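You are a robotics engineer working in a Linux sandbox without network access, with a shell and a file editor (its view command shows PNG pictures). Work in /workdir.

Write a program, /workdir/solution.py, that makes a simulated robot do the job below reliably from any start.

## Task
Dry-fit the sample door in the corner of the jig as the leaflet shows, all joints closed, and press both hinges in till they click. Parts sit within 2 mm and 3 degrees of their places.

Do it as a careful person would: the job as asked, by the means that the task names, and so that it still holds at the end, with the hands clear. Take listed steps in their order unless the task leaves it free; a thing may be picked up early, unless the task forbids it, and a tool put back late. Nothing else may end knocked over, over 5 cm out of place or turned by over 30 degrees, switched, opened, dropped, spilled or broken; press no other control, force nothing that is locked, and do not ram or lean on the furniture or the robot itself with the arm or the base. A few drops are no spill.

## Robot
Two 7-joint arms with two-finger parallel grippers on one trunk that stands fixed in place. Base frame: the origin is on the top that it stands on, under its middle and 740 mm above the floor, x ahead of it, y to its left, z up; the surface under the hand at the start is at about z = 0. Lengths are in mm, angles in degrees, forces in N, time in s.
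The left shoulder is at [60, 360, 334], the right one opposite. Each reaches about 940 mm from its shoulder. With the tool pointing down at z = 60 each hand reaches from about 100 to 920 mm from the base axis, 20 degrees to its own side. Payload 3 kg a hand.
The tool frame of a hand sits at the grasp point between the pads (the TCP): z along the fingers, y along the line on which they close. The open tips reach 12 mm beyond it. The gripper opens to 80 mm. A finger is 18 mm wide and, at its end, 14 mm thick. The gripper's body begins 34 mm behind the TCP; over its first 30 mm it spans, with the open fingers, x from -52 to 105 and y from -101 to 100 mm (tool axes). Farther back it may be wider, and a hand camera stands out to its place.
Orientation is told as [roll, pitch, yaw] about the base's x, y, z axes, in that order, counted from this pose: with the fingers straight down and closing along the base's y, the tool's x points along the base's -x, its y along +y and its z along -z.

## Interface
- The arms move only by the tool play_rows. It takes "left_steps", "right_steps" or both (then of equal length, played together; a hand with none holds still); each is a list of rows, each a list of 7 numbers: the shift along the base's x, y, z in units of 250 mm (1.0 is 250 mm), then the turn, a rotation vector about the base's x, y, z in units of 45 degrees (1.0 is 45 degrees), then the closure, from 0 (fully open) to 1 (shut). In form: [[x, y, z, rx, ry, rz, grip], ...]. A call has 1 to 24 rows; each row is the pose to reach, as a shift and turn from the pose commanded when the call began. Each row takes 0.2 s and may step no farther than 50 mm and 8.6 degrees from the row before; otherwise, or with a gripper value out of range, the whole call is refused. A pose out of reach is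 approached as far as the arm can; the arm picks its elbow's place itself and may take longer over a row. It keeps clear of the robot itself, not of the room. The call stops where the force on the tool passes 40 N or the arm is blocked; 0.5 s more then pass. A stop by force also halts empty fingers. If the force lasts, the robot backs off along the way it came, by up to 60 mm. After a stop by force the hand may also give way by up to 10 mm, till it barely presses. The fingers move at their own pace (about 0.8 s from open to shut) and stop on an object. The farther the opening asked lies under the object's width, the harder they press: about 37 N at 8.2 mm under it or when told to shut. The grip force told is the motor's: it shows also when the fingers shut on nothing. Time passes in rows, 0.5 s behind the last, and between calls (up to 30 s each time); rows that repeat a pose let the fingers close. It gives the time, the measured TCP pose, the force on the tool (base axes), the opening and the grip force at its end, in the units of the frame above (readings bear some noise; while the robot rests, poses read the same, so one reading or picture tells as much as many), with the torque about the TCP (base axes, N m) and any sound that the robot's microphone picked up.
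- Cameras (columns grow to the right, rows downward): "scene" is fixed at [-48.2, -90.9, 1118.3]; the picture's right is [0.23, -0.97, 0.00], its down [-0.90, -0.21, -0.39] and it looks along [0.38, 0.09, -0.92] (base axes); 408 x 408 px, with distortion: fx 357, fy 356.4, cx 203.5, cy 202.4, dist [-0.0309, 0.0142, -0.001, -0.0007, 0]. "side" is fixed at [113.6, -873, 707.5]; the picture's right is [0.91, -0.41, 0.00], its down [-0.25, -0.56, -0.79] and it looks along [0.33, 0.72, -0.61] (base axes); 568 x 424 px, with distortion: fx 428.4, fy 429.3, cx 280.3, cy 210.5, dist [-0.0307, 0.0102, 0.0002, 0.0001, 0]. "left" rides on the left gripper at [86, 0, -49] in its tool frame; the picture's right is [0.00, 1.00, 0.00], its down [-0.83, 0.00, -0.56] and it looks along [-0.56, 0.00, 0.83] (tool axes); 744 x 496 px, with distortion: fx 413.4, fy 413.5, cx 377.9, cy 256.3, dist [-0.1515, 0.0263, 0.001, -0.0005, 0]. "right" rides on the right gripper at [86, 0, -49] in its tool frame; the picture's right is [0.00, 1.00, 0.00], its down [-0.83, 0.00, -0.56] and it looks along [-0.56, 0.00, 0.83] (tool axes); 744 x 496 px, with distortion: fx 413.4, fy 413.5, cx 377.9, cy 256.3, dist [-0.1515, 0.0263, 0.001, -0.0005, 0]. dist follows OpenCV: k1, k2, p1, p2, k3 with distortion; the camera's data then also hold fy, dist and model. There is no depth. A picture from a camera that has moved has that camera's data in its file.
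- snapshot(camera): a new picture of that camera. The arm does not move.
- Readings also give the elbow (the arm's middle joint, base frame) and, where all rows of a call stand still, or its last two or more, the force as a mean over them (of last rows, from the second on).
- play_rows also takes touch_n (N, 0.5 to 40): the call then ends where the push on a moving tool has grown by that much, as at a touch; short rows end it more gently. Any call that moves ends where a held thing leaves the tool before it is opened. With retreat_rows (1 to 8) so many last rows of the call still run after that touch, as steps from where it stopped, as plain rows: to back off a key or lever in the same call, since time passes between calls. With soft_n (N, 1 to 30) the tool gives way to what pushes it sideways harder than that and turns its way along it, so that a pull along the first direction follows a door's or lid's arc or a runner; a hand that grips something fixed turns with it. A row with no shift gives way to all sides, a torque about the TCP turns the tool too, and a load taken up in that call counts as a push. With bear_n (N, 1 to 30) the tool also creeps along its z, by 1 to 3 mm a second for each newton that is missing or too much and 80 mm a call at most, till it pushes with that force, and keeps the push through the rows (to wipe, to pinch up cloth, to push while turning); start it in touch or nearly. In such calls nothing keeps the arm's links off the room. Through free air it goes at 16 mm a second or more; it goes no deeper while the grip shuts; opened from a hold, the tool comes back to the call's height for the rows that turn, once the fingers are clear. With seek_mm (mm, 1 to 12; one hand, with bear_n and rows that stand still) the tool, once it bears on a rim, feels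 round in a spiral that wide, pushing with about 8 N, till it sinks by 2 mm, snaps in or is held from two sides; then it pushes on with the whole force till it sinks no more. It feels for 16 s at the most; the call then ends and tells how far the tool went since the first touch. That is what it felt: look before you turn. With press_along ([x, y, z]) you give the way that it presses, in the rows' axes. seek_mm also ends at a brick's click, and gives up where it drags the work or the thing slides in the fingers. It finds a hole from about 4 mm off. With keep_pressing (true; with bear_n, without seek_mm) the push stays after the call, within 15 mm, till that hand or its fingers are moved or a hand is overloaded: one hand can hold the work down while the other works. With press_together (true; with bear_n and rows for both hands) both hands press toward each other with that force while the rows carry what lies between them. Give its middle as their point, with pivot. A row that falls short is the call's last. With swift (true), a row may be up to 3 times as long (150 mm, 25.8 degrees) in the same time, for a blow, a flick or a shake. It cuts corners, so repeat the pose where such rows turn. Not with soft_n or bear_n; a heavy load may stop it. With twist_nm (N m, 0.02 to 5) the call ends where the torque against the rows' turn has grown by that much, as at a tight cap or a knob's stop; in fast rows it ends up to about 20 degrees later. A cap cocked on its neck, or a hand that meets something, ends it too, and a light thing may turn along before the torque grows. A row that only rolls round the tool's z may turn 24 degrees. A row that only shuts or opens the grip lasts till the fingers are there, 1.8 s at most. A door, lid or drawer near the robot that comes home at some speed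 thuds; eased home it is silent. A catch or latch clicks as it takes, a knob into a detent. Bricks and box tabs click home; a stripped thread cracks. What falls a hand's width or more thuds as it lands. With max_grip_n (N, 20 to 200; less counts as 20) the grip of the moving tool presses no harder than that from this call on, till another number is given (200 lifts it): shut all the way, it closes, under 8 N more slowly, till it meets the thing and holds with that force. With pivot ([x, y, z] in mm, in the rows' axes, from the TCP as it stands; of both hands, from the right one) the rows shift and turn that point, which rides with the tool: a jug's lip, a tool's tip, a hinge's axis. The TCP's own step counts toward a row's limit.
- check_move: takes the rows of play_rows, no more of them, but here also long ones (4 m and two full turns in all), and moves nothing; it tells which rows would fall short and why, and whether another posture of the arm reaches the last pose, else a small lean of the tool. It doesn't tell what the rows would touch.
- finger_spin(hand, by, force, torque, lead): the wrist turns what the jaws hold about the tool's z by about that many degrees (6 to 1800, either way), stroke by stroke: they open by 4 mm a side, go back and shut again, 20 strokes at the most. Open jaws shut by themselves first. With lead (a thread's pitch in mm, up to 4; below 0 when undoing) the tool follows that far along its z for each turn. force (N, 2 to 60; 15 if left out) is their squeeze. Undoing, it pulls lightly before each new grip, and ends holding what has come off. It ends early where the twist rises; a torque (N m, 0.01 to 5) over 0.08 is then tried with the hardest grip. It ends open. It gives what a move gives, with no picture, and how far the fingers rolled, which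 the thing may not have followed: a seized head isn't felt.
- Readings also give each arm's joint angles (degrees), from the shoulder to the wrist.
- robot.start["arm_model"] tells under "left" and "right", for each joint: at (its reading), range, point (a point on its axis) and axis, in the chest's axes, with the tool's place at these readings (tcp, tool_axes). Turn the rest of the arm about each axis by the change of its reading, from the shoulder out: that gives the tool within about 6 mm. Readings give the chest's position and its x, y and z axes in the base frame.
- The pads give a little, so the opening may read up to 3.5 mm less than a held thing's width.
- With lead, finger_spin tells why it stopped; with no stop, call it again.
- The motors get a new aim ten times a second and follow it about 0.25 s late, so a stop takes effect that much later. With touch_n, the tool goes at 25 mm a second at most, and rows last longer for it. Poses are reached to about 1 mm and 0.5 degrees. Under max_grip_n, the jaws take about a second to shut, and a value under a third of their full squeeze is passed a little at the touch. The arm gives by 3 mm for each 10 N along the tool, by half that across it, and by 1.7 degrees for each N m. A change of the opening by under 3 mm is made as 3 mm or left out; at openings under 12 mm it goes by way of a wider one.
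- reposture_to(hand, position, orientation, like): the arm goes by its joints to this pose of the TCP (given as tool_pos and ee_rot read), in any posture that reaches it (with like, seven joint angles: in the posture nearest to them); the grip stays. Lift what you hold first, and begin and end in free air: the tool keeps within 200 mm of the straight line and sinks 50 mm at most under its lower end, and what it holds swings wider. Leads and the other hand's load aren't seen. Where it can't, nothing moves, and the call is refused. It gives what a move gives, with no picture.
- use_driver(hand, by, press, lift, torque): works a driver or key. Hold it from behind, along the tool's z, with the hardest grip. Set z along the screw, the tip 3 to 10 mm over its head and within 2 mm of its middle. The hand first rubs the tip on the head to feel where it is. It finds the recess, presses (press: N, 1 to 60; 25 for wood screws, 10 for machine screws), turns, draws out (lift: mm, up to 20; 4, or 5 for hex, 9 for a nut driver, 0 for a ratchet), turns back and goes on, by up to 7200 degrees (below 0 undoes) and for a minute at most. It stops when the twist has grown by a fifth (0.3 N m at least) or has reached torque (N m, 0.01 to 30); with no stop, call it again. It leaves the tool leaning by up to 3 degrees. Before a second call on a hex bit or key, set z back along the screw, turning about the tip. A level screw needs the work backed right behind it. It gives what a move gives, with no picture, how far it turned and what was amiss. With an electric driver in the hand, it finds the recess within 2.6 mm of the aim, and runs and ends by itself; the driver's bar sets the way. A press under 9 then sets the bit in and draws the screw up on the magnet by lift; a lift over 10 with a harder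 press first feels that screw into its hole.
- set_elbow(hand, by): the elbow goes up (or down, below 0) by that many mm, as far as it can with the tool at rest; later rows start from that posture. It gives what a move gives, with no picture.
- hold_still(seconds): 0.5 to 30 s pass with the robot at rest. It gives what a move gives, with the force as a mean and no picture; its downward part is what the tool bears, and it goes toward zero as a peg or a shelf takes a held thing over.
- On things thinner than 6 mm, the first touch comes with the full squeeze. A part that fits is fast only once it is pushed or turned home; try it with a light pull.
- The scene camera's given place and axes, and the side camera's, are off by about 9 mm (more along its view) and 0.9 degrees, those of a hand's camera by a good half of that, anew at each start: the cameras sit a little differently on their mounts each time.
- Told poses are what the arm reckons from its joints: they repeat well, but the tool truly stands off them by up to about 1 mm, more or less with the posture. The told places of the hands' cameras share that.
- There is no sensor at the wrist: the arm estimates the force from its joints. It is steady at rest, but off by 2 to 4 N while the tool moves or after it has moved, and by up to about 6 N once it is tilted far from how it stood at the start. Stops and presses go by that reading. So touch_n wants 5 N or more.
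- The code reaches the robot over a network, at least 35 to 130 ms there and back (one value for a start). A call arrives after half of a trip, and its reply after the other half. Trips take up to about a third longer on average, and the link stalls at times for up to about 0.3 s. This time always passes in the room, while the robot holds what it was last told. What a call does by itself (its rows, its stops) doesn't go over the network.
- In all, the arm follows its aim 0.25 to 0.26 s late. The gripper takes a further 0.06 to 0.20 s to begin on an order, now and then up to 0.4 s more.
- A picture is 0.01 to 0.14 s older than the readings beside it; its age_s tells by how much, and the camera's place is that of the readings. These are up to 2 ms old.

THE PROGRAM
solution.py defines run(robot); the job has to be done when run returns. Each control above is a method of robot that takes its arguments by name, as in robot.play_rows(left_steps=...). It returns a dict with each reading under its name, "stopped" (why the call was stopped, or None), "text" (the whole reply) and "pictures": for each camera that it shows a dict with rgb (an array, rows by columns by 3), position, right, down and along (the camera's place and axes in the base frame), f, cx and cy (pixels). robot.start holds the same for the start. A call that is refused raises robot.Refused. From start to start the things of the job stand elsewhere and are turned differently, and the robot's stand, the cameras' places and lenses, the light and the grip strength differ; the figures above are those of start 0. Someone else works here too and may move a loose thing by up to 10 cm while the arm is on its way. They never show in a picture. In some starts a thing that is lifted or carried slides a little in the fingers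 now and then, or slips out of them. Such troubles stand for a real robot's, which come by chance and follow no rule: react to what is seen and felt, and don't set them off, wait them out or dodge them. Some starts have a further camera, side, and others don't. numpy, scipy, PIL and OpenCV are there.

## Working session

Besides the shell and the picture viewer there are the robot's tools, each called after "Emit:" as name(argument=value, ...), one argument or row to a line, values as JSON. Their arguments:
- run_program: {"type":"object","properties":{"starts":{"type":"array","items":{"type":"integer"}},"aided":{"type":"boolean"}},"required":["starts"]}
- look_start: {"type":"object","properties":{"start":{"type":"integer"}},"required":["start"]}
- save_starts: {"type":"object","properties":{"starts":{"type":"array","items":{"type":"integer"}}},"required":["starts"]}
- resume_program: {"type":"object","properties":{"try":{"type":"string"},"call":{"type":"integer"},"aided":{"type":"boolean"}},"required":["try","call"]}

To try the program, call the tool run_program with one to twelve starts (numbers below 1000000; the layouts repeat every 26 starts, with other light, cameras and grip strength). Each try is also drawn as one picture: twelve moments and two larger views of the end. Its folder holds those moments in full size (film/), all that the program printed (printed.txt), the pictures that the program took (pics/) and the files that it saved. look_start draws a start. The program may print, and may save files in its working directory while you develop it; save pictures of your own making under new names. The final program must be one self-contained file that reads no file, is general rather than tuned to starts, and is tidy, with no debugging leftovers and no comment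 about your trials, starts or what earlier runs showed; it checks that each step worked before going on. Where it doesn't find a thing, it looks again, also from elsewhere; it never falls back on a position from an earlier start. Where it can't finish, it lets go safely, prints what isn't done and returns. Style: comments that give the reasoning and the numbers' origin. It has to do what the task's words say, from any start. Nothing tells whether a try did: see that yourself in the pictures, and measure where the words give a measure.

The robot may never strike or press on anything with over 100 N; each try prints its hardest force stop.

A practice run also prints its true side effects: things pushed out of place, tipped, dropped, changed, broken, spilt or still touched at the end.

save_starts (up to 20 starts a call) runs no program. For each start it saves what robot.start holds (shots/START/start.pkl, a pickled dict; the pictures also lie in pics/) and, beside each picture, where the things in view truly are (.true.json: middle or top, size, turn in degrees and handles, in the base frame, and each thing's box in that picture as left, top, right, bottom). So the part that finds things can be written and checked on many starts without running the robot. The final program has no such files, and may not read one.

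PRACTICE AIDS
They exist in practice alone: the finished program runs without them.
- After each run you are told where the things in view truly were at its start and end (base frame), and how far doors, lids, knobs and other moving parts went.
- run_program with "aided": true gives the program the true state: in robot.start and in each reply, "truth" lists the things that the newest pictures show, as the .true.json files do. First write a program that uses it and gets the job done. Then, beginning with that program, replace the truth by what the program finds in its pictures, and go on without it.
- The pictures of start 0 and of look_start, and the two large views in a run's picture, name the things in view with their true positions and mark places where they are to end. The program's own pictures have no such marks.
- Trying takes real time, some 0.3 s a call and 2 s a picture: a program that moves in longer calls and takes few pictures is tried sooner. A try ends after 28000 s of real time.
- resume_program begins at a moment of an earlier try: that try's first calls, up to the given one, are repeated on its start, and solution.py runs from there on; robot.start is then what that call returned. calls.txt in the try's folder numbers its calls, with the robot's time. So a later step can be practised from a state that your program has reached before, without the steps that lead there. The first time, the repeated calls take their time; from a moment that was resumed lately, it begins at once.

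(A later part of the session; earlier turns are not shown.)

Emit:
run_program(
  starts=[179,165,176,185,171,164,166,167,168,169,170,172],
)

```text
start 179: the program ran to its end; ended at 921 s after 643 calls; force stops 0; side effects: none; picture: runs/039_start179/film.png
truly, at the start (base frame, mm): bored stile middle [334.0, 758.0, 10.0], turned 1.0 degrees; door rail middle [175.0, 858.0, 10.0], turned 10.0 degrees; door rail middle [507.0, 951.0, 10.0], turned 0.0 degrees; plain stile middle [432.0, 848.0, 10.0], turned 1.0 degrees; beaded slat middle [206.0, 145.0, 15.0], turned -74.0 degrees; beaded slat middle [274.0, 162.0, 15.0], turned -75.0 degrees; beaded slat middle [341.0, 182.0, 15.0], turned -74.0 degrees; beaded slat middle [409.0, 199.0, 15.0], turned -75.0 degrees; cup hinge middle [521.0, 45.0, 9.0], turned -164.0 degrees; cup hinge middle [608.0, 184.0, 9.0], turned -98.0 degrees; toe kick clip middle [495.0, -71.0, 14.0], turned -96.0 degrees; leg mount middle [387.0, -72.0, 28.0], turned 0.0 degrees; toe kick clip middle [495.0, -153.0, 14.0], turned -82.0 degrees; palm sander switch middle [898.0, 82.0, 223.0], turned to -0.0 degrees (shut 0.0, open 50.0); leg mount middle [387.0, -152.0, 28.0], turned 0.0 degrees; battery pack middle [930.0, 120.0, 297.0], turned -130.0 degrees
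truly, at the end (base frame, mm): bored stile middle [472.0, 507.0, 22.0], turned -90.0 degrees; door rail middle [372.0, 383.0, 22.0], turned -180.0 degrees; door rail middle [372.0, 631.0, 22.0], turned 0.0 degrees; plain stile middle [272.0, 507.0, 22.0], turned 90.0 degrees; beaded slat middle [312.0, 506.0, 21.0], turned 91.0 degrees; beaded slat middle [353.0, 508.0, 21.0], turned 91.0 degrees; beaded slat middle [393.0, 506.0, 21.0], turned 91.0 degrees; beaded slat middle [433.0, 507.0, 21.0], turned 91.0 degrees; cup hinge middle [479.0, 597.0, 61.0], turned -90.0 degrees; cup hinge middle [479.0, 417.0, 61.0], turned -91.0 degrees; cabinet floor panel middle [370.0, -380.0, 10.0], turned -90.0 degrees
truly, parts that move: palm sander switch turns from 0 (shut) to 50 (open) degrees: -0 at the start, -0 to -0 on the way, -0 at the end; bench driver chuck turns from 0 (shut) to 360 (open) degrees: 0 at the start, 0 to 0 on the way, 0 at the end; sander pad turns from 0 (shut) to 360 (open) degrees: -0 at the start, -0 to -0 on the way, -0 at the end; moisture meter power button slides from 0 (shut) to 3 (open) mm: -0 at the start, -0 to -0 on the way, -0 at the end; line laser switch turns from 0 (shut) to 50 (open) degrees: -0 at the start, -0 to -0 on the way, -0 at the end; laser measure read button slides from 0 (shut) to 3 (open) mm: -0 at the start, -0 to -0 on the way, -0 at the end
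The door is closed and both hinges have clicked in.

start 165: the program ran to its end; ended at 990 s after 655 calls; force stops 0; side effects: none; picture: runs/039_start165/film.png
truly, at the start (base frame, mm): bored stile middle [310.0, 357.0, 10.0], turned 0.0 degrees; door rail middle [193.0, 535.0, 10.0], turned 0.0 degrees; door rail middle [558.0, 482.0, 10.0], turned 108.0 degrees; plain stile middle [300.0, 435.0, 10.0], turned 2.0 degrees; beaded slat middle [151.0, -209.0, 15.0], turned -96.0 degrees; beaded slat middle [220.0, -219.0, 15.0], turned -97.0 degrees; beaded slat middle [290.0, -225.0, 15.0], turned -96.0 degrees; beaded slat middle [359.0, -235.0, 15.0], turned -97.0 degrees; cup hinge middle [528.0, -205.0, 9.0], turned 149.0 degrees; cup hinge middle [552.0, -338.0, 9.0], turned 158.0 degrees; leaflet middle [604.0, 103.0, 133.0], turned -90.0 degrees; moisture meter power button middle [845.0, 30.0, 191.0], slid to -0.0 (shut 0.0, open 3.0); battery pack middle [880.0, -280.0, 297.0], turned -130.0 degrees; laser measure read button middle [910.0, -70.0, 189.0], slid to -0.0 (shut 0.0, open 3.0); palm sander switch middle [848.0, -318.0, 223.0], turned to -0.0 degrees (shut 0.0, open 50.0); moisture meter middle [876.0, 30.0, 174.0], turned 0.0 degrees
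truly, at the end (base frame, mm): bored stile middle [422.0, 107.0, 22.0], turned -90.0 degrees; door rail middle [322.0, -17.0, 22.0], turned -180.0 degrees; door rail middle [322.0, 231.0, 22.0], turned 0.0 degrees; plain stile middle [222.0, 107.0, 22.0], turned 90.0 degrees; beaded slat middle [262.0, 108.0, 21.0], turned 90.0 degrees; beaded slat middle [302.0, 106.0, 21.0], turned 90.0 degrees; beaded slat middle [343.0, 108.0, 21.0], turned -90.0 degrees; beaded slat middle [383.0, 107.0, 21.0], turned -90.0 degrees; cup hinge middle [429.0, 17.0, 61.0], turned -90.0 degrees; cup hinge middle [429.0, 197.0, 61.0], turned -90.0 degrees; leg mount middle [337.0, -552.0, 28.0], turned 0.0 degrees; leg mount middle [223.0, -552.0, 28.0], turned 0.0 degrees; leg mount middle [337.0, -472.0, 28.0], turned 0.0 degrees; drilled board middle [280.0, -512.0, 10.0], turned -90.0 degrees; toe kick clip middle [445.0, -553.0, 14.0], turned -82.0 degrees; leg mount middle [223.0, -472.0, 28.0], turned 0.0 degrees
truly, parts that move: moisture meter power button slides from 0 (shut) to 3 (open) mm: -0 at the start, -0 to -0 on the way, -0 at the end; laser measure read button slides from 0 (shut) to 3 (open) mm: -0 at the start, -0 to -0 on the way, -0 at the end; palm sander switch turns from 0 (shut) to 50 (open) degrees: -0 at the start, -0 to -0 on the way, -0 at the end; line laser switch turns from 0 (shut) to 50 (open) degrees: -0 at the start, -0 to -0 on the way, -0 at the end; sander pad turns from 0 (shut) to 360 (open) degrees: -0 at the start, -0 to -0 on the way, -0 at the end
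The door is closed and both hinges have clicked in.

start 176: the program ran to its end; ended at 1083 s after 730 calls; force stops 0; side effects: none; picture: runs/039_start176/film.png
truly, at the start (base frame, mm): bored stile middle [310.0, 336.0, 10.0], turned -1.0 degrees; door rail middle [208.0, 537.0, 10.0], turned -5.0 degrees; door rail middle [405.0, 541.0, 10.0], turned 11.0 degrees; plain stile middle [283.0, 437.0, 10.0], turned 2.0 degrees; beaded slat middle [155.0, -216.0, 15.0], turned -86.0 degrees; beaded slat middle [225.0, -215.0, 15.0], turned -88.0 degrees; beaded slat middle [295.0, -209.0, 15.0], turned -86.0 degrees; beaded slat middle [365.0, -207.0, 15.0], turned -88.0 degrees; cup hinge middle [467.0, -276.0, 9.0], turned 175.0 degrees; cup hinge middle [575.0, -181.0, 9.0], turned -102.0 degrees; palm sander switch middle [848.0, -318.0, 223.0], turned to -0.0 degrees (shut 0.0, open 50.0); battery pack middle [880.0, -280.0, 297.0], turned -130.0 degrees; palm sander middle [907.0, -247.0, 221.0], turned -130.0 degrees; sander pad middle [880.0, -280.0, 166.0], turned to -0.0 degrees (shut 0.0, open 360.0); leaflet middle [604.0, 103.0, 133.0], turned -90.0 degrees; line laser middle [870.0, 135.0, 211.0], turned -90.0 degrees
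truly, at the end (base frame, mm): bored stile middle [422.0, 107.0, 22.0], turned -90.0 degrees; door rail middle [322.0, -18.0, 22.0], turned 180.0 degrees; door rail middle [322.0, 231.0, 22.0], turned 0.0 degrees; plain stile middle [222.0, 107.0, 22.0], turned 90.0 degrees; beaded slat middle [262.0, 106.0, 21.0], turned 90.0 degrees; beaded slat middle [302.0, 108.0, 21.0], turned 90.0 degrees; beaded slat middle [342.0, 108.0, 21.0], turned -90.0 degrees; beaded slat middle [383.0, 108.0, 21.0], turned -90.0 degrees; cup hinge middle [429.0, 197.0, 61.0], turned -90.0 degrees; cup hinge middle [429.0, 17.0, 61.0], turned -90.0 degrees; leg mount middle [337.0, -552.0, 28.0], turned 0.0 degrees; leg mount middle [223.0, -552.0, 28.0], turned 0.0 degrees; leg mount middle [337.0, -472.0, 28.0], turned 0.0 degrees; drilled board middle [280.0, -512.0, 10.0], turned -90.0 degrees; toe kick clip middle [445.0, -553.0, 14.0], turned -82.0 degrees; leg mount middle [223.0, -472.0, 28.0], turned 0.0 degrees
truly, parts that move: palm sander switch turns from 0 (shut) to 50 (open) degrees: -0 at the start, -0 to -0 on the way, -0 at the end; sander pad turns from 0 (shut) to 360 (open) degrees: -0 at the start, -0 to -0 on the way, -0 at the end; laser measure read button slides from 0 (shut) to 3 (open) mm: -0 at the start, -0 to -0 on the way, -0 at the end; moisture meter power button slides from 0 (shut) to 3 (open) mm: -0 at the start, -0 to -0 on the way, -0 at the end
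The door is closed and both hinges have clicked in.

start 185: the program ran to its end; ended at 945 s after 620 calls; force stops 0; side effects: none; picture: runs/039_start185/film.png
truly, at the start (base frame, mm): bored stile middle [356.0, 350.0, 10.0], turned -1.0 degrees; door rail middle [286.0, 544.0, 10.0], turned 4.0 degrees; door rail middle [498.0, 540.0, 10.0], turned -2.0 degrees; plain stile middle [367.0, 447.0, 10.0], turned -3.0 degrees; beaded slat middle [198.0, -204.0, 15.0], turned -106.0 degrees; beaded slat middle [265.0, -225.0, 15.0], turned -107.0 degrees; beaded slat middle [333.0, -243.0, 15.0], turned -106.0 degrees; beaded slat middle [399.0, -264.0, 15.0], turned -107.0 degrees; cup hinge middle [514.0, -256.0, 9.0], turned -44.0 degrees; cup hinge middle [687.0, -136.0, 9.0], turned -104.0 degrees; leaflet middle [642.0, 150.0, 133.0], turned -90.0 degrees; battery pack middle [930.0, -280.0, 297.0], turned -130.0 degrees; palm sander switch middle [898.0, -318.0, 223.0], turned to -0.0 degrees (shut 0.0, open 50.0); palm sander middle [957.0, -247.0, 221.0], turned -130.0 degrees; sander pad middle [930.0, -280.0, 166.0], turned to -0.0 degrees (shut 0.0, open 360.0); moisture meter power button middle [895.0, 30.0, 191.0], slid to -0.0 (shut 0.0, open 3.0)
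truly, at the end (base frame, mm): bored stile middle [472.0, 107.0, 22.0], turned -90.0 degrees; door rail middle [372.0, -17.0, 22.0], turned -180.0 degrees; door rail middle [372.0, 231.0, 22.0], turned 0.0 degrees; plain stile middle [272.0, 107.0, 22.0], turned 90.0 degrees; beaded slat middle [313.0, 108.0, 21.0], turned 90.0 degrees; beaded slat middle [353.0, 107.0, 21.0], turned -90.0 degrees; beaded slat middle [394.0, 107.0, 21.0], turned -90.0 degrees; beaded slat middle [434.0, 108.0, 21.0], turned -90.0 degrees; cup hinge middle [479.0, 197.0, 61.0], turned -90.0 degrees; cup hinge middle [479.0, 17.0, 61.0], turned -90.0 degrees; leg mount middle [387.0, -552.0, 28.0], turned 0.0 degrees; leg mount middle [273.0, -552.0, 28.0], turned 0.0 degrees; leg mount middle [387.0, -472.0, 28.0], turned 0.0 degrees; leg mount middle [273.0, -472.0, 28.0], turned 0.0 degrees; drilled board middle [330.0, -512.0, 10.0], turned -90.0 degrees; toe kick clip middle [495.0, -553.0, 14.0], turned -82.0 degrees
truly, parts that move: palm sander switch turns from 0 (shut) to 50 (open) degrees: -0 at the start, -0 to -0 on the way, -0 at the end; sander pad turns from 0 (shut) to 360 (open) degrees: -0 at the start, -0 to -0 on the way, -0 at the end; moisture meter power button slides from 0 (shut) to 3 (open) mm: -0 at the start, -0 to -0 on the way, -0 at the end; laser measure read button slides from 0 (shut) to 3 (open) mm: -0 at the start, -0 to -0 on the way, -0 at the end; bench driver chuck turns from 0 (shut) to 360 (open) degrees: 0 at the start, 0 to 0 on the way, 0 at the end
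The door is closed and both hinges have clicked in.

start 171: the program ran to its end; ended at 1002 s after 682 calls; force stops 0; side effects: none; picture: runs/039_start171/film.png
truly, at the start (base frame, mm): bored stile middle [285.0, 297.0, 10.0], turned 6.0 degrees; door rail middle [163.0, 508.0, 10.0], turned 5.0 degrees; door rail middle [403.0, 485.0, 10.0], turned 0.0 degrees; plain stile middle [372.0, 395.0, 10.0], turned -2.0 degrees; beaded slat middle [203.0, -269.0, 15.0], turned -105.0 degrees; beaded slat middle [270.0, -290.0, 15.0], turned -106.0 degrees; beaded slat middle [338.0, -307.0, 15.0], turned -105.0 degrees; beaded slat middle [404.0, -328.0, 15.0], turned -106.0 degrees; cup hinge middle [531.0, -370.0, 9.0], turned -107.0 degrees; cup hinge middle [527.0, -258.0, 9.0], turned -58.0 degrees; leaflet middle [594.0, 53.0, 133.0], turned -90.0 degrees; line laser switch middle [865.0, 90.0, 273.0], turned to -0.0 degrees (shut 0.0, open 50.0); line laser middle [870.0, 85.0, 211.0], turned -90.0 degrees; palm sander switch middle [848.0, -368.0, 223.0], turned to -0.0 degrees (shut 0.0, open 50.0); battery pack middle [880.0, -330.0, 297.0], turned -130.0 degrees; moisture meter power button middle [845.0, -20.0, 191.0], slid to -0.0 (shut 0.0, open 3.0)
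truly, at the end (base frame, mm): bored stile middle [422.0, 57.0, 22.0], turned -90.0 degrees; door rail middle [322.0, -67.0, 22.0], turned 180.0 degrees; door rail middle [322.0, 181.0, 22.0], turned 0.0 degrees; plain stile middle [222.0, 57.0, 22.0], turned 90.0 degrees; beaded slat middle [263.0, 58.0, 21.0], turned 90.0 degrees; beaded slat middle [303.0, 58.0, 21.0], turned 90.0 degrees; beaded slat middle [344.0, 57.0, 21.0], turned -90.0 degrees; beaded slat middle [384.0, 58.0, 21.0], turned -90.0 degrees; cup hinge middle [429.0, 147.0, 61.0], turned -90.0 degrees; cup hinge middle [429.0, -33.0, 61.0], turned -90.0 degrees; leg mount middle [337.0, -602.0, 28.0], turned 0.0 degrees; leg mount middle [337.0, -522.0, 28.0], turned 0.0 degrees; leg mount middle [223.0, -602.0, 28.0], turned 0.0 degrees; leg mount middle [223.0, -522.0, 28.0], turned 0.0 degrees; drilled board middle [280.0, -562.0, 10.0], turned -90.0 degrees; toe kick clip middle [445.0, -603.0, 14.0], turned -82.0 degrees
truly, parts that move: line laser switch turns from 0 (shut) to 50 (open) degrees: -0 at the start, -0 to -0 on the way, -0 at the end; palm sander switch turns from 0 (shut) to 50 (open) degrees: -0 at the start, -0 to -0 on the way, -0 at the end; moisture meter power button slides from 0 (shut) to 3 (open) mm: -0 at the start, -0 to -0 on the way, -0 at the end; sander pad turns from 0 (shut) to 360 (open) degrees: -0 at the start, -0 to -0 on the way, -0 at the end; laser measure read button slides from 0 (shut) to 3 (open) mm: -0 at the start, -0 to -0 on the way, -0 at the end
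The door is closed and both hinges have clicked in.

start 164: the program ran to its end; ended at 937 s after 607 calls; force stops 0; side effects: none; picture: runs/039_start164/film.png
truly, at the start (base frame, mm): bored stile middle [370.0, 356.0, 10.0], turned 3.0 degrees; door rail middle [227.0, 545.0, 10.0], turned -175.0 degrees; door rail middle [455.0, 522.0, 10.0], turned 0.0 degrees; plain stile middle [377.0, 438.0, 10.0], turned -1.0 degrees; beaded slat middle [216.0, -297.0, 15.0], turned -63.0 degrees; beaded slat middle [279.0, -267.0, 15.0], turned -64.0 degrees; beaded slat middle [341.0, -234.0, 15.0], turned -63.0 degrees; beaded slat middle [404.0, -204.0, 15.0], turned -64.0 degrees; cup hinge middle [670.0, -181.0, 9.0], turned -119.0 degrees; cup hinge middle [619.0, -309.0, 9.0], turned 40.0 degrees; leaflet middle [654.0, 103.0, 133.0], turned -90.0 degrees; moisture meter power button middle [895.0, 30.0, 191.0], slid to -0.0 (shut 0.0, open 3.0); palm sander middle [957.0, -247.0, 221.0], turned -130.0 degrees; moisture meter middle [926.0, 30.0, 174.0], turned 0.0 degrees; sander pad middle [930.0, -280.0, 166.0], turned to -0.0 degrees (shut 0.0, open 360.0); laser measure read button middle [960.0, -70.0, 189.0], slid to -0.0 (shut 0.0, open 3.0)
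truly, at the end (base frame, mm): bored stile middle [472.0, 107.0, 22.0], turned -90.0 degrees; door rail middle [372.0, -17.0, 22.0], turned -180.0 degrees; door rail middle [372.0, 231.0, 22.0], turned 0.0 degrees; plain stile middle [272.0, 107.0, 22.0], turned 90.0 degrees; beaded slat middle [313.0, 107.0, 21.0], turned 90.0 degrees; beaded slat middle [353.0, 108.0, 21.0], turned -90.0 degrees; beaded slat middle [393.0, 107.0, 21.0], turned -90.0 degrees; beaded slat middle [433.0, 107.0, 21.0], turned -90.0 degrees; cup hinge middle [479.0, 17.0, 61.0], turned -90.0 degrees; cup hinge middle [479.0, 197.0, 61.0], turned -90.0 degrees; leg mount middle [387.0, -552.0, 28.0], turned 0.0 degrees; leg mount middle [273.0, -552.0, 28.0], turned 0.0 degrees; leg mount middle [387.0, -472.0, 28.0], turned 0.0 degrees; leg mount middle [273.0, -472.0, 28.0], turned 0.0 degrees; drilled board middle [330.0, -512.0, 10.0], turned -90.0 degrees; toe kick clip middle [495.0, -553.0, 14.0], turned -82.0 degrees
truly, parts that move: moisture meter power button slides from 0 (shut) to 3 (open) mm: -0 at the start, -0 to -0 on the way, -0 at the end; sander pad turns from 0 (shut) to 360 (open) degrees: -0 at the start, -0 to -0 on the way, -0 at the end; laser measure read button slides from 0 (shut) to 3 (open) mm: -0 at the start, -0 to -0 on the way, -0 at the end; line laser switch turns from 0 (shut) to 50 (open) degrees: -0 at the start, -0 to -0 on the way, -0 at the end
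The door is closed and both hinges have clicked in.

start 166: the program ran to its end; ended at 1016 s after 673 calls; force stops 0; side effects: none; picture: runs/039_start166/film.png
truly, at the start (base frame, mm): bored stile middle [462.0, 301.0, 10.0], turned -1.0 degrees; door rail middle [223.0, 468.0, 10.0], turned -5.0 degrees; door rail middle [521.0, 463.0, 10.0], turned 179.0 degrees; plain stile middle [377.0, 388.0, 10.0], turned 0.0 degrees; beaded slat middle [187.0, -242.0, 15.0], turned -114.0 degrees; beaded slat middle [250.0, -274.0, 15.0], turned -116.0 degrees; beaded slat middle [314.0, -302.0, 15.0], turned -114.0 degrees; beaded slat middle [377.0, -333.0, 15.0], turned -116.0 degrees; cup hinge middle [609.0, -261.0, 9.0], turned -75.0 degrees; cup hinge middle [539.0, -423.0, 9.0], turned -79.0 degrees; leaflet middle [647.0, 29.0, 133.0], turned -91.0 degrees; slat rest middle [282.0, -287.0, 6.0], turned -115.0 degrees; line laser switch middle [915.0, 90.0, 273.0], turned to -0.0 degrees (shut 0.0, open 50.0); palm sander switch middle [899.0, -367.0, 223.0], turned to -0.0 degrees (shut 0.0, open 50.0); toe kick clip middle [495.0, -521.0, 14.0], turned -96.0 degrees; battery pack middle [930.0, -330.0, 297.0], turned -130.0 degrees
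truly, at the end (base frame, mm): bored stile middle [472.0, 57.0, 22.0], turned -90.0 degrees; door rail middle [372.0, -66.0, 22.0], turned -180.0 degrees; door rail middle [372.0, 181.0, 22.0], turned 0.0 degrees; plain stile middle [272.0, 57.0, 22.0], turned 90.0 degrees; beaded slat middle [312.0, 58.0, 21.0], turned 90.0 degrees; beaded slat middle [353.0, 58.0, 21.0], turned 90.0 degrees; beaded slat middle [393.0, 58.0, 21.0], turned -90.0 degrees; beaded slat middle [433.0, 58.0, 21.0], turned -90.0 degrees; cup hinge middle [479.0, -33.0, 61.0], turned -90.0 degrees; cup hinge middle [479.0, 147.0, 61.0], turned -90.0 degrees; leg mount middle [387.0, -602.0, 28.0], turned 0.0 degrees; leg mount middle [273.0, -602.0, 28.0], turned 0.0 degrees; leg mount middle [387.0, -522.0, 28.0], turned 0.0 degrees; leg mount middle [273.0, -522.0, 28.0], turned 0.0 degrees; drilled board middle [330.0, -562.0, 10.0], turned -90.0 degrees; toe kick clip middle [495.0, -602.0, 14.0], turned -82.0 degrees
truly, parts that move: line laser switch turns from 0 (shut) to 50 (open) degrees: -0 at the start, -0 to -0 on the way, -0 at the end; palm sander switch turns from 0 (shut) to 50 (open) degrees: -0 at the start, -0 to -0 on the way, -0 at the end; moisture meter power button slides from 0 (shut) to 3 (open) mm: -0 at the start, -0 to -0 on the way, -0 at the end; sander pad turns from 0 (shut) to 360 (open) degrees: -0 at the start, -0 to -0 on the way, -0 at the end
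The door is closed and both hinges have clicked in.

start 167: the program ran to its end; ended at 664 s after 444 calls; force stops 0; side effects: none; picture: runs/039_start167/film.png
truly, at the start (base frame, mm): bored stile middle [308.0, 369.0, 10.0], turned 4.0 degrees; door rail middle [264.0, 542.0, 10.0], turned -6.0 degrees; door rail middle [592.0, 432.0, 10.0], turned -15.0 degrees; plain stile middle [276.0, 453.0, 10.0], turned 1.0 degrees; beaded slat middle [212.0, -232.0, 15.0], turned -98.0 degrees; beaded slat middle [281.0, -244.0, 15.0], turned -99.0 degrees; beaded slat middle [350.0, -253.0, 15.0], turned -98.0 degrees; beaded slat middle [419.0, -266.0, 15.0], turned -99.0 degrees; cup hinge middle [514.0, -395.0, 9.0], turned -97.0 degrees; cup hinge middle [632.0, -223.0, 9.0], turned -40.0 degrees; leaflet middle [654.0, 103.0, 133.0], turned -90.0 degrees; slat rest middle [316.0, -248.0, 6.0], turned -99.0 degrees; leg mount middle [387.0, -472.0, 28.0], turned 0.0 degrees; toe kick clip middle [495.0, -471.0, 14.0], turned -96.0 degrees; line laser middle [920.0, 135.0, 211.0], turned -90.0 degrees; moisture meter power button middle [895.0, 30.0, 191.0], slid to -0.0 (shut 0.0, open 3.0)
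truly, at the end (base frame, mm): bored stile middle [472.0, 107.0, 22.0], turned -90.0 degrees; door rail middle [371.0, -19.0, 22.0], turned -180.0 degrees; door rail middle [372.0, 231.0, 22.0], turned 0.0 degrees; plain stile middle [381.0, 6.0, 41.0], turned 131.0 degrees; beaded slat middle [313.0, 106.0, 21.0], turned 90.0 degrees; beaded slat middle [354.0, 108.0, 21.0], turned -90.0 degrees; beaded slat middle [394.0, 107.0, 21.0], turned -90.0 degrees; beaded slat middle [434.0, 106.0, 21.0], turned -90.0 degrees; cup hinge middle [514.0, -395.0, 9.0], turned -97.0 degrees; cup hinge middle [632.0, -223.0, 9.0], turned -40.0 degrees; leg mount middle [273.0, -552.0, 28.0], turned 0.0 degrees; leg mount middle [387.0, -552.0, 28.0], turned 0.0 degrees; leg mount middle [273.0, -472.0, 28.0], turned 0.0 degrees; leg mount middle [387.0, -472.0, 28.0], turned 0.0 degrees; drilled board middle [330.0, -512.0, 10.0], turned -90.0 degrees; toe kick clip middle [495.0, -553.0, 14.0], turned -82.0 degrees
truly, parts that move: moisture meter power button slides from 0 (shut) to 3 (open) mm: -0 at the start, -0 to -0 on the way, -0 at the end; palm sander switch turns from 0 (shut) to 50 (open) degrees: -0 at the start, -0 to -0 on the way, -0 at the end; sander pad turns from 0 (shut) to 360 (open) degrees: -0 at the start, -0 to -0 on the way, -0 at the end
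Stopped: no arm reaches there.
Not done: plain stile, first hinge, second hinge, a last look that shows all joints closed

start 168: the program ran to its end; ended at 967 s after 641 calls; force stops 0; side effects: none; picture: runs/039_start168/film.png
truly, at the start (base frame, mm): bored stile middle [370.0, 249.0, 10.0], turned -1.0 degrees; door rail middle [312.0, 437.0, 10.0], turned -7.0 degrees; door rail middle [617.0, 366.0, 10.0], turned 77.0 degrees; plain stile middle [377.0, 347.0, 10.0], turned 3.0 degrees; beaded slat middle [245.0, -317.0, 15.0], turned -91.0 degrees; beaded slat middle [315.0, -321.0, 15.0], turned -92.0 degrees; beaded slat middle [385.0, -321.0, 15.0], turned -91.0 degrees; beaded slat middle [455.0, -325.0, 15.0], turned -92.0 degrees; cup hinge middle [592.0, -255.0, 9.0], turned 39.0 degrees; cup hinge middle [554.0, -327.0, 9.0], turned -23.0 degrees; leaflet middle [654.0, 3.0, 133.0], turned -90.0 degrees; palm sander switch middle [898.0, -418.0, 223.0], turned to -0.0 degrees (shut 0.0, open 50.0); battery pack middle [930.0, -380.0, 297.0], turned -130.0 degrees; line laser switch middle [915.0, 40.0, 273.0], turned to -0.0 degrees (shut 0.0, open 50.0); palm sander middle [957.0, -347.0, 221.0], turned -130.0 degrees; sander pad middle [930.0, -380.0, 166.0], turned to -0.0 degrees (shut 0.0, open 360.0)
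truly, at the end (base frame, mm): bored stile middle [472.0, 7.0, 22.0], turned -90.0 degrees; door rail middle [372.0, -117.0, 22.0], turned -180.0 degrees; door rail middle [372.0, 131.0, 22.0], turned 0.0 degrees; plain stile middle [272.0, 7.0, 22.0], turned 90.0 degrees; beaded slat middle [313.0, 8.0, 21.0], turned 90.0 degrees; beaded slat middle [353.0, 8.0, 21.0], turned -90.0 degrees; beaded slat middle [394.0, 7.0, 21.0], turned -90.0 degrees; beaded slat middle [434.0, 6.0, 21.0], turned -90.0 degrees; cup hinge middle [479.0, -83.0, 61.0], turned -90.0 degrees; cup hinge middle [479.0, 97.0, 61.0], turned -90.0 degrees; leg mount middle [273.0, -572.0, 28.0], turned 0.0 degrees; leg mount middle [387.0, -572.0, 28.0], turned 0.0 degrees; leg mount middle [273.0, -652.0, 28.0], turned 0.0 degrees; leg mount middle [387.0, -652.0, 28.0], turned 0.0 degrees; drilled board middle [330.0, -612.0, 10.0], turned -90.0 degrees; toe kick clip middle [495.0, -571.0, 14.0], turned -96.0 degrees
truly, parts that move: palm sander switch turns from 0 (shut) to 50 (open) degrees: -0 at the start, -0 to -0 on the way, -0 at the end; line laser switch turns from 0 (shut) to 50 (open) degrees: -0 at the start, -0 to -0 on the way, -0 at the end; sander pad turns from 0 (shut) to 360 (open) degrees: -0 at the start, -0 to -0 on the way, -0 at the end; moisture meter power button slides from 0 (shut) to 3 (open) mm: -0 at the start, -0 to -0 on the way, -0 at the end; laser measure read button slides from 0 (shut) to 3 (open) mm: -0 at the start, -0 to -0 on the way, -0 at the end
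The door is closed and both hinges have clicked in.

start 169: the program ran to its end; ended at 1093 s after 738 calls; force stops 0; side effects: none; picture: runs/039_start169/film.png
truly, at the start (base frame, mm): bored stile middle [375.0, 348.0, 10.0], turned 1.0 degrees; door rail middle [237.0, 523.0, 10.0], turned 3.0 degrees; door rail middle [554.0, 545.0, 10.0], turned -13.0 degrees; plain stile middle [421.0, 434.0, 10.0], turned 4.0 degrees; beaded slat middle [211.0, -200.0, 15.0], turned -103.0 degrees; beaded slat middle [279.0, -219.0, 15.0], turned -104.0 degrees; beaded slat middle [347.0, -233.0, 15.0], turned -103.0 degrees; beaded slat middle [415.0, -251.0, 15.0], turned -104.0 degrees; cup hinge middle [547.0, -217.0, 9.0], turned 91.0 degrees; cup hinge middle [587.0, -347.0, 9.0], turned 77.0 degrees; leaflet middle [644.0, 78.0, 133.0], turned -91.0 degrees; palm sander switch middle [898.0, -318.0, 223.0], turned to -0.0 degrees (shut 0.0, open 50.0); moisture meter power button middle [895.0, 30.0, 191.0], slid to -0.0 (shut 0.0, open 3.0); slat rest middle [313.0, -225.0, 6.0], turned -104.0 degrees; line laser switch middle [915.0, 140.0, 273.0], turned to -0.0 degrees (shut 0.0, open 50.0); palm sander middle [957.0, -247.0, 221.0], turned -130.0 degrees
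truly, at the end (base frame, mm): bored stile middle [472.0, 107.0, 22.0], turned -90.0 degrees; door rail middle [372.0, -17.0, 22.0], turned -180.0 degrees; door rail middle [372.0, 231.0, 22.0], turned 0.0 degrees; plain stile middle [272.0, 107.0, 22.0], turned 90.0 degrees; beaded slat middle [312.0, 106.0, 21.0], turned 90.0 degrees; beaded slat middle [353.0, 108.0, 21.0], turned -89.0 degrees; beaded slat middle [393.0, 108.0, 21.0], turned -89.0 degrees; beaded slat middle [433.0, 107.0, 21.0], turned -89.0 degrees; cup hinge middle [479.0, 17.0, 61.0], turned -90.0 degrees; cup hinge middle [479.0, 197.0, 61.0], turned -90.0 degrees; leg mount middle [387.0, -552.0, 28.0], turned 0.0 degrees; leg mount middle [273.0, -552.0, 28.0], turned 0.0 degrees; leg mount middle [387.0, -472.0, 28.0], turned 0.0 degrees; leg mount middle [273.0, -472.0, 28.0], turned 0.0 degrees; drilled board middle [330.0, -512.0, 10.0], turned -90.0 degrees; toe kick clip middle [495.0, -553.0, 14.0], turned -82.0 degrees
truly, parts that move: palm sander switch turns from 0 (shut) to 50 (open) degrees: -0 at the start, -0 to -0 on the way, -0 at the end; moisture meter power button slides from 0 (shut) to 3 (open) mm: -0 at the start, -0 to -0 on the way, -0 at the end; line laser switch turns from 0 (shut) to 50 (open) degrees: -0 at the start, -0 to -0 on the way, -0 at the end; laser measure read button slides from 0 (shut) to 3 (open) mm: -0 at the start, -0 to -0 on the way, -0 at the end; sander pad turns from 0 (shut) to 360 (open) degrees: -0 at the start, -0 to -0 on the way, -0 at the end
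The door is closed and both hinges have clicked in.

start 170: the program ran to its end; ended at 1159 s after 769 calls; force stops 0; side effects: none; picture: runs/039_start170/film.png
truly, at the start (base frame, mm): bored stile middle [375.0, 348.0, 10.0], turned 1.0 degrees; door rail middle [172.0, 493.0, 10.0], turned 135.0 degrees; door rail middle [603.0, 524.0, 10.0], turned -2.0 degrees; plain stile middle [425.0, 426.0, 10.0], turned 0.0 degrees; beaded slat middle [213.0, -218.0, 15.0], turned -104.0 degrees; beaded slat middle [280.0, -237.0, 15.0], turned -105.0 degrees; beaded slat middle [348.0, -253.0, 15.0], turned -104.0 degrees; beaded slat middle [415.0, -273.0, 15.0], turned -105.0 degrees; cup hinge middle [606.0, -175.0, 9.0], turned 87.0 degrees; cup hinge middle [545.0, -278.0, 9.0], turned 83.0 degrees; battery pack middle [930.0, -280.0, 297.0], turned -130.0 degrees; palm sander switch middle [898.0, -318.0, 223.0], turned to -0.0 degrees (shut 0.0, open 50.0); palm sander middle [957.0, -247.0, 221.0], turned -130.0 degrees; sander pad middle [930.0, -280.0, 166.0], turned to -0.0 degrees (shut 0.0, open 360.0); leaflet middle [650.0, 102.0, 133.0], turned -89.0 degrees; laser measure read button middle [960.0, -70.0, 189.0], slid to -0.0 (shut 0.0, open 3.0)
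truly, at the end (base frame, mm): bored stile middle [472.0, 107.0, 22.0], turned -90.0 degrees; door rail middle [372.0, -17.0, 22.0], turned -180.0 degrees; door rail middle [372.0, 231.0, 22.0], turned 0.0 degrees; plain stile middle [272.0, 107.0, 22.0], turned 90.0 degrees; beaded slat middle [313.0, 106.0, 21.0], turned 91.0 degrees; beaded slat middle [353.0, 107.0, 21.0], turned -89.0 degrees; beaded slat middle [393.0, 107.0, 21.0], turned -90.0 degrees; beaded slat middle [433.0, 107.0, 21.0], turned -90.0 degrees; cup hinge middle [479.0, 17.0, 61.0], turned -90.0 degrees; cup hinge middle [479.0, 197.0, 61.0], turned -90.0 degrees; leg mount middle [387.0, -552.0, 28.0], turned 0.0 degrees; leg mount middle [273.0, -552.0, 28.0], turned 0.0 degrees; leg mount middle [387.0, -472.0, 28.0], turned 0.0 degrees; leg mount middle [273.0, -472.0, 28.0], turned 0.0 degrees; drilled board middle [330.0, -512.0, 10.0], turned -90.0 degrees; toe kick clip middle [495.0, -553.0, 14.0], turned -82.0 degrees
truly, parts that move: palm sander switch turns from 0 (shut) to 50 (open) degrees: -0 at the start, -0 to -0 on the way, -0 at the end; sander pad turns from 0 (shut) to 360 (open) degrees: -0 at the start, -0 to -0 on the way, -0 at the end; laser measure read button slides from 0 (shut) to 3 (open) mm: -0 at the start, -0 to -0 on the way, -0 at the end; line laser switch turns from 0 (shut) to 50 (open) degrees: -0 at the start, -0 to -0 on the way, -0 at the end; moisture meter power button slides from 0 (shut) to 3 (open) mm: -0 at the start, -0 to -0 on the way, -0 at the end
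The door is closed and both hinges have clicked in.

start 172: the program ran to its end; ended at 991 s after 657 calls; force stops 0; side effects: none; picture: runs/039_start172/film.png
truly, at the start (base frame, mm): bored stile middle [376.0, 336.0, 10.0], turned 3.0 degrees; door rail middle [238.0, 531.0, 10.0], turned 5.0 degrees; door rail middle [616.0, 460.0, 10.0], turned -89.0 degrees; plain stile middle [385.0, 449.0, 10.0], turned 0.0 degrees; beaded slat middle [193.0, -193.0, 15.0], turned -99.0 degrees; beaded slat middle [262.0, -206.0, 15.0], turned -100.0 degrees; beaded slat middle [331.0, -216.0, 15.0], turned -99.0 degrees; beaded slat middle [400.0, -229.0, 15.0], turned -100.0 degrees; cup hinge middle [622.0, -181.0, 9.0], turned 123.0 degrees; cup hinge middle [490.0, -364.0, 9.0], turned -179.0 degrees; palm sander switch middle [899.0, -317.0, 223.0], turned to -0.0 degrees (shut 0.0, open 50.0); moisture meter power button middle [895.0, 30.0, 191.0], slid to -0.0 (shut 0.0, open 3.0); battery pack middle [930.0, -280.0, 297.0], turned -130.0 degrees; palm sander middle [957.0, -247.0, 221.0], turned -130.0 degrees; sander pad middle [930.0, -280.0, 166.0], turned to -0.0 degrees (shut 0.0, open 360.0); laser measure read button middle [960.0, -70.0, 189.0], slid to -0.0 (shut 0.0, open 3.0)
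truly, at the end (base frame, mm): bored stile middle [472.0, 107.0, 22.0], turned -90.0 degrees; door rail middle [372.0, -17.0, 22.0], turned -180.0 degrees; door rail middle [372.0, 231.0, 22.0], turned 0.0 degrees; plain stile middle [272.0, 107.0, 22.0], turned 90.0 degrees; beaded slat middle [312.0, 106.0, 21.0], turned 90.0 degrees; beaded slat middle [352.0, 106.0, 21.0], turned -90.0 degrees; beaded slat middle [392.0, 107.0, 21.0], turned -90.0 degrees; beaded slat middle [432.0, 107.0, 21.0], turned -90.0 degrees; cup hinge middle [479.0, 17.0, 61.0], turned -90.0 degrees; cup hinge middle [479.0, 197.0, 61.0], turned -90.0 degrees; leg mount middle [387.0, -552.0, 28.0], turned 0.0 degrees; leg mount middle [273.0, -552.0, 28.0], turned 0.0 degrees; leg mount middle [387.0, -472.0, 28.0], turned 0.0 degrees; leg mount middle [273.0, -472.0, 28.0], turned 0.0 degrees; drilled board middle [330.0, -512.0, 10.0], turned -90.0 degrees; toe kick clip middle [495.0, -552.0, 14.0], turned -82.0 degrees
truly, parts that move: palm sander switch turns from 0 (shut) to 50 (open) degrees: -0 at the start, -0 to -0 on the way, -0 at the end; moisture meter power button slides from 0 (shut) to 3 (open) mm: -0 at the start, -0 to -0 on the way, -0 at the end; sander pad turns from 0 (shut) to 360 (open) degrees: -0 at the start, -0 to -0 on the way, -0 at the end; laser measure read button slides from 0 (shut) to 3 (open) mm: -0 at the start, -0 to -0 on the way, -0 at the end; line laser switch turns from 0 (shut) to 50 (open) degrees: -0 at the start, -0 to -0 on the way, -0 at the end
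The door is closed and both hinges have clicked in.
```

```bash
cd /workdir; cat dev/sum.sh; dev/sum.sh 39 2>/dev/null | cut -c1-170 | head -70; sed -n '/second rail/,$p' runs/039_start167/log.txt | cut -c1-200 | head -70
```

```text
#!/bin/bash
# usage: sum.sh RUN : one block per start with its setbacks
for d in /workdir/runs/$(printf %03d $1)_*; do echo "== $(basename $d) $(tail -1 $d/log.txt | cut -c1-60) | acts: $(grep '^ >' $d/log.txt | awk '{print $2}' | sort | uniq -c | awk '{printf "%s %s ",$2,$1}')"; grep -n "TROUBLE" $d/log.txt | cut -c1-110 | head -${2:-8}; grep REVIEW $d/log.txt | tail -1; done
== 039_start164 The door is closed and both hinges have clicked in. | acts: lay 8 press_in 2 push 4 slide 4 stage 2 stand_up 2 
t932 REVIEW (-0.4 0.5 0.2) (-0.0 -0.0 -0.0) (0.0 0.0 0.0) (0.0 0.0 0.0) (0.0 0.0 0.0) (0.0 0.0 0.0) (0.0 0.6 0.0) (-0.3 0.6 0.0)
== 039_start165 The door is closed and both hinges have clicked in. | acts: lay 8 press_in 2 push 4 slide 4 stage 2 stand_up 2 
t984 REVIEW (-0.6 0.9 -0.1) (0.0 0.2 0.1) (0.0 0.0 0.0) (0.0 0.0 0.0) (0.0 0.0 0.0) (0.0 0.0 0.0) (0.0 0.4 -0.1) (0.1 0.4 0.0)
== 039_start166 The door is closed and both hinges have clicked in. | acts: lay 8 press_in 2 push 5 search 1 slide 5 stage 2 stand_up 2 
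55:  TROUBLE the slat 4 has jammed
t1012 REVIEW (-0.7 0.6 -0.1) (0.0 -0.2 -0.0) (0.0 0.0 0.0) (0.0 0.0 0.0) (0.0 0.0 0.0) (0.0 0.0 0.0) (0.0 -0.0 -0.1) (-0.2 0.6 0.0)
== 039_start167 Not done: plain stile, first hinge, second hinge, a last loo | acts: lay 8 push 4 slide 4 
68:  TROUBLE the left arm was stopped: stopped (left hand): the held thing left the tool; the commanded pose i
69:  TROUBLE no arm reaches there
70:  TROUBLE no arm reaches there
71:  TROUBLE no arm reaches there
72:  TROUBLE no arm reaches there
73:  TROUBLE no arm reaches there
74:  TROUBLE no arm reaches there
75:  TROUBLE no arm reaches there
t614 REVIEW (-1.5 -0.5 0.2) (-0.3 -0.6 0.1) (0.0 0.0 0.0) (0.0 0.0 0.0) (0.0 0.0 0.0) (-1.6 0.7 0.3) (-0.9 0.9 -0.1)
== 039_start168 The door is closed and both hinges have clicked in. | acts: lay 8 press_in 2 push 5 slide 5 stage 2 stand_up 2 
108:  TROUBLE no arm reaches there
t961 REVIEW (-0.9 0.7 -0.1) (0.0 -0.1 0.0) (0.0 0.0 0.0) (0.0 0.0 0.0) (0.0 0.0 0.0) (0.0 0.0 0.0) (-0.0 0.7 -0.1) (-0.3 0.2 0.0)
== 039_start169 The door is closed and both hinges have clicked in. | acts: lay 10 press_in 2 push 4 search 4 slide 6 stage 2 stand_up 2 
23:  TROUBLE the bored stile has jammed
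35:  TROUBLE the left hand was stopped near [ -54. -285.   82.]: stopped in row 6 (left hand): the held thing 
83:  TROUBLE the left hand was stopped near [ 249. -264.   97.]: stopped in row 7 (left hand): the held thing 
t1088 REVIEW (-0.4 0.4 -0.1) (-0.0 -0.1 -0.0) (0.0 0.0 0.0) (0.0 0.0 0.0) (0.0 0.0 0.0) (0.0 0.0 0.0) (0.0 0.1 0.0) (-0.2 0.0 0.0)
== 039_start170 The door is closed and both hinges have clicked in. | acts: drag 1 lay 11 press_in 2 push 5 search 4 slide 6 stage 3 stand_up 2 
23:  TROUBLE the left arm was stopped: stopped (left hand): the held thing left the tool; the commanded pose i
36:  TROUBLE no arm reaches there
42:  TROUBLE the rail had to be dragged out first
50:  TROUBLE the left hand was stopped near [ 42. -75.  89.]: stopped in row 6 (left hand): the held thing lef
79:  TROUBLE the left arm was stopped: stopped (left hand): the held thing left the tool; the commanded pose i
146:  TROUBLE the right hand was stopped near [-69. 462.  80.]: stopped in row 6 (right hand): the held thing 
t1153 REVIEW (-0.5 0.6 -0.1) (0.0 0.1 -0.0) (0.0 0.0 0.0) (0.0 0.0 0.0) (0.0 0.0 0.0) (0.0 0.0 0.0) (0.0 0.7 -0.0) (-0.2 0.3 0.0)
== 039_start171 The door is closed and both hinges have clicked in. | acts: lay 8 press_in 2 push 5 slide 6 stage 2 stand_up 2 
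t997 REVIEW (-0.3 1.0 0.0) (0.0 0.7 0.0) (0.0 0.0 0.0) (0.0 0.0 0.0) (0.0 0.0 0.0) (0.0 0.0 0.0) (0.0 0.6 -0.1) (-0.0 0.7 -0.0)
== 039_start172 The door is closed and both hinges have clicked in. | acts: lay 9 press_in 2 push 4 search 1 slide 4 stage 2 stand_up 2 
58:  TROUBLE the rail is not where it was
t987 REVIEW (-0.1 0.9 -0.1) (-0.0 0.4 -0.0) (0.0 0.0 0.0) (0.0 0.0 0.0) (0.0 0.0 0.0) (0.0 0.0 0.0) (0.0 0.6 0.0) (-0.2 0.4 0.0)
== 039_start176 The door is closed and both hinges have clicked in. | acts: lay 10 press_in 2 push 4 search 2 slide 5 stage 2 stand_up 2 
18:  TROUBLE the right hand was stopped near [140. -77. 107.]: stopped in row 8 (right hand): the held thing l
47:  TROUBLE the left hand was stopped near [155. 484.  66.]: stopped in row 4 (left hand): the held thing lef
t1079 REVIEW (-0.3 0.3 0.0) (-0.0 0.0 0.1) (0.0 0.0 0.0) (0.0 0.0 0.0) (0.0 0.0 0.0) (0.0 0.0 0.0) (0.0 0.9 -0.1) (-0.0 0.2 0.0)
== 039_start179 The door is closed and both hinges have clicked in. | acts: lay 8 press_in 2 push 4 slide 5 stage 2 stand_up 2 
2:  TROUBLE no arm reaches there
3:  TROUBLE no arm reaches there
4:  TROUBLE no arm reaches there
t919 REVIEW (-0.5 0.5 0.0) (-0.0 0.3 -0.0) (0.0 0.0 0.0) (0.0 0.0 0.0) (0.0 0.0 0.0) (0.0 0.0 0.0) (-0.0 0.8 -0.1) (-0.3 0.3 0.0)
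== 039_start185 The door is closed and both hinges have clicked in. | acts: lay 8 press_in 2 push 4 slide 4 stage 2 stand_up 2 
t939 REVIEW (-0.5 0.4 0.1) (-0.0 -0.0 0.0) (0.0 0.0 0.0) (0.0 0.0 0.0) (0.0 0.0 0.0) (0.0 0.0 0.0) (-0.0 0.6 -0.0) (-0.2 0.2 0.0)
t518 second rail offset [106.12, -560.02, -12.0] yaw 174.45  t0.0
 > lay
t574 second rail offset [19.69, 25.54, 0.0] yaw 0.48  t0.0
 > slide [0. 0.]
t594 second rail offset [-0.42, 0.84, 0.0] yaw 0.09  t0.0
 > slide [ 0.  -0.6]
t611 second rail offset [-0.23, 0.52, 0.0] yaw 0.10  t0.0
t614 REVIEW (-1.5 -0.5 0.2) (-0.3 -0.6 0.1) (0.0 0.0 0.0) (0.0 0.0 0.0) (0.0 0.0 0.0) (-1.6 0.7 0.3) (-0.9 0.9 -0.1)
  fit measure [64] [ 222.8 -194.6   18.5] y-0.2 t0.1 moved [ 0.  -0.4 -0.5] s0.81 w0.80 k63.25 
 groove plain stile [ 222.9 -194.8   19. ] y-179.4 t0.0 True
t623 plain stile offset [-5.65, -347.32, -12.0] yaw -89.45  t0.0
 > lay
  glide cost inf
  HEARD thud t646 [-0.1  2.2  3.8]
  TROUBLE the left arm was stopped: stopped (left hand): the held thing left the tool; the commanded pose is now the measured one
  TROUBLE no arm reaches there
  TROUBLE no arm reaches there
  TROUBLE no arm reaches there
  TROUBLE no arm reaches there
  TROUBLE no arm reaches there
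  TROUBLE no arm reaches there
  TROUBLE no arm reaches there
  TROUBLE no arm reaches there
  TROUBLE no arm reaches there
  TROUBLE no arm reaches there
  TROUBLE no arm reaches there
  TROUBLE no arm reaches there
Stopped: no arm reaches there.
Not done: plain stile, first hinge, second hinge, a last look that shows all joints closed
```

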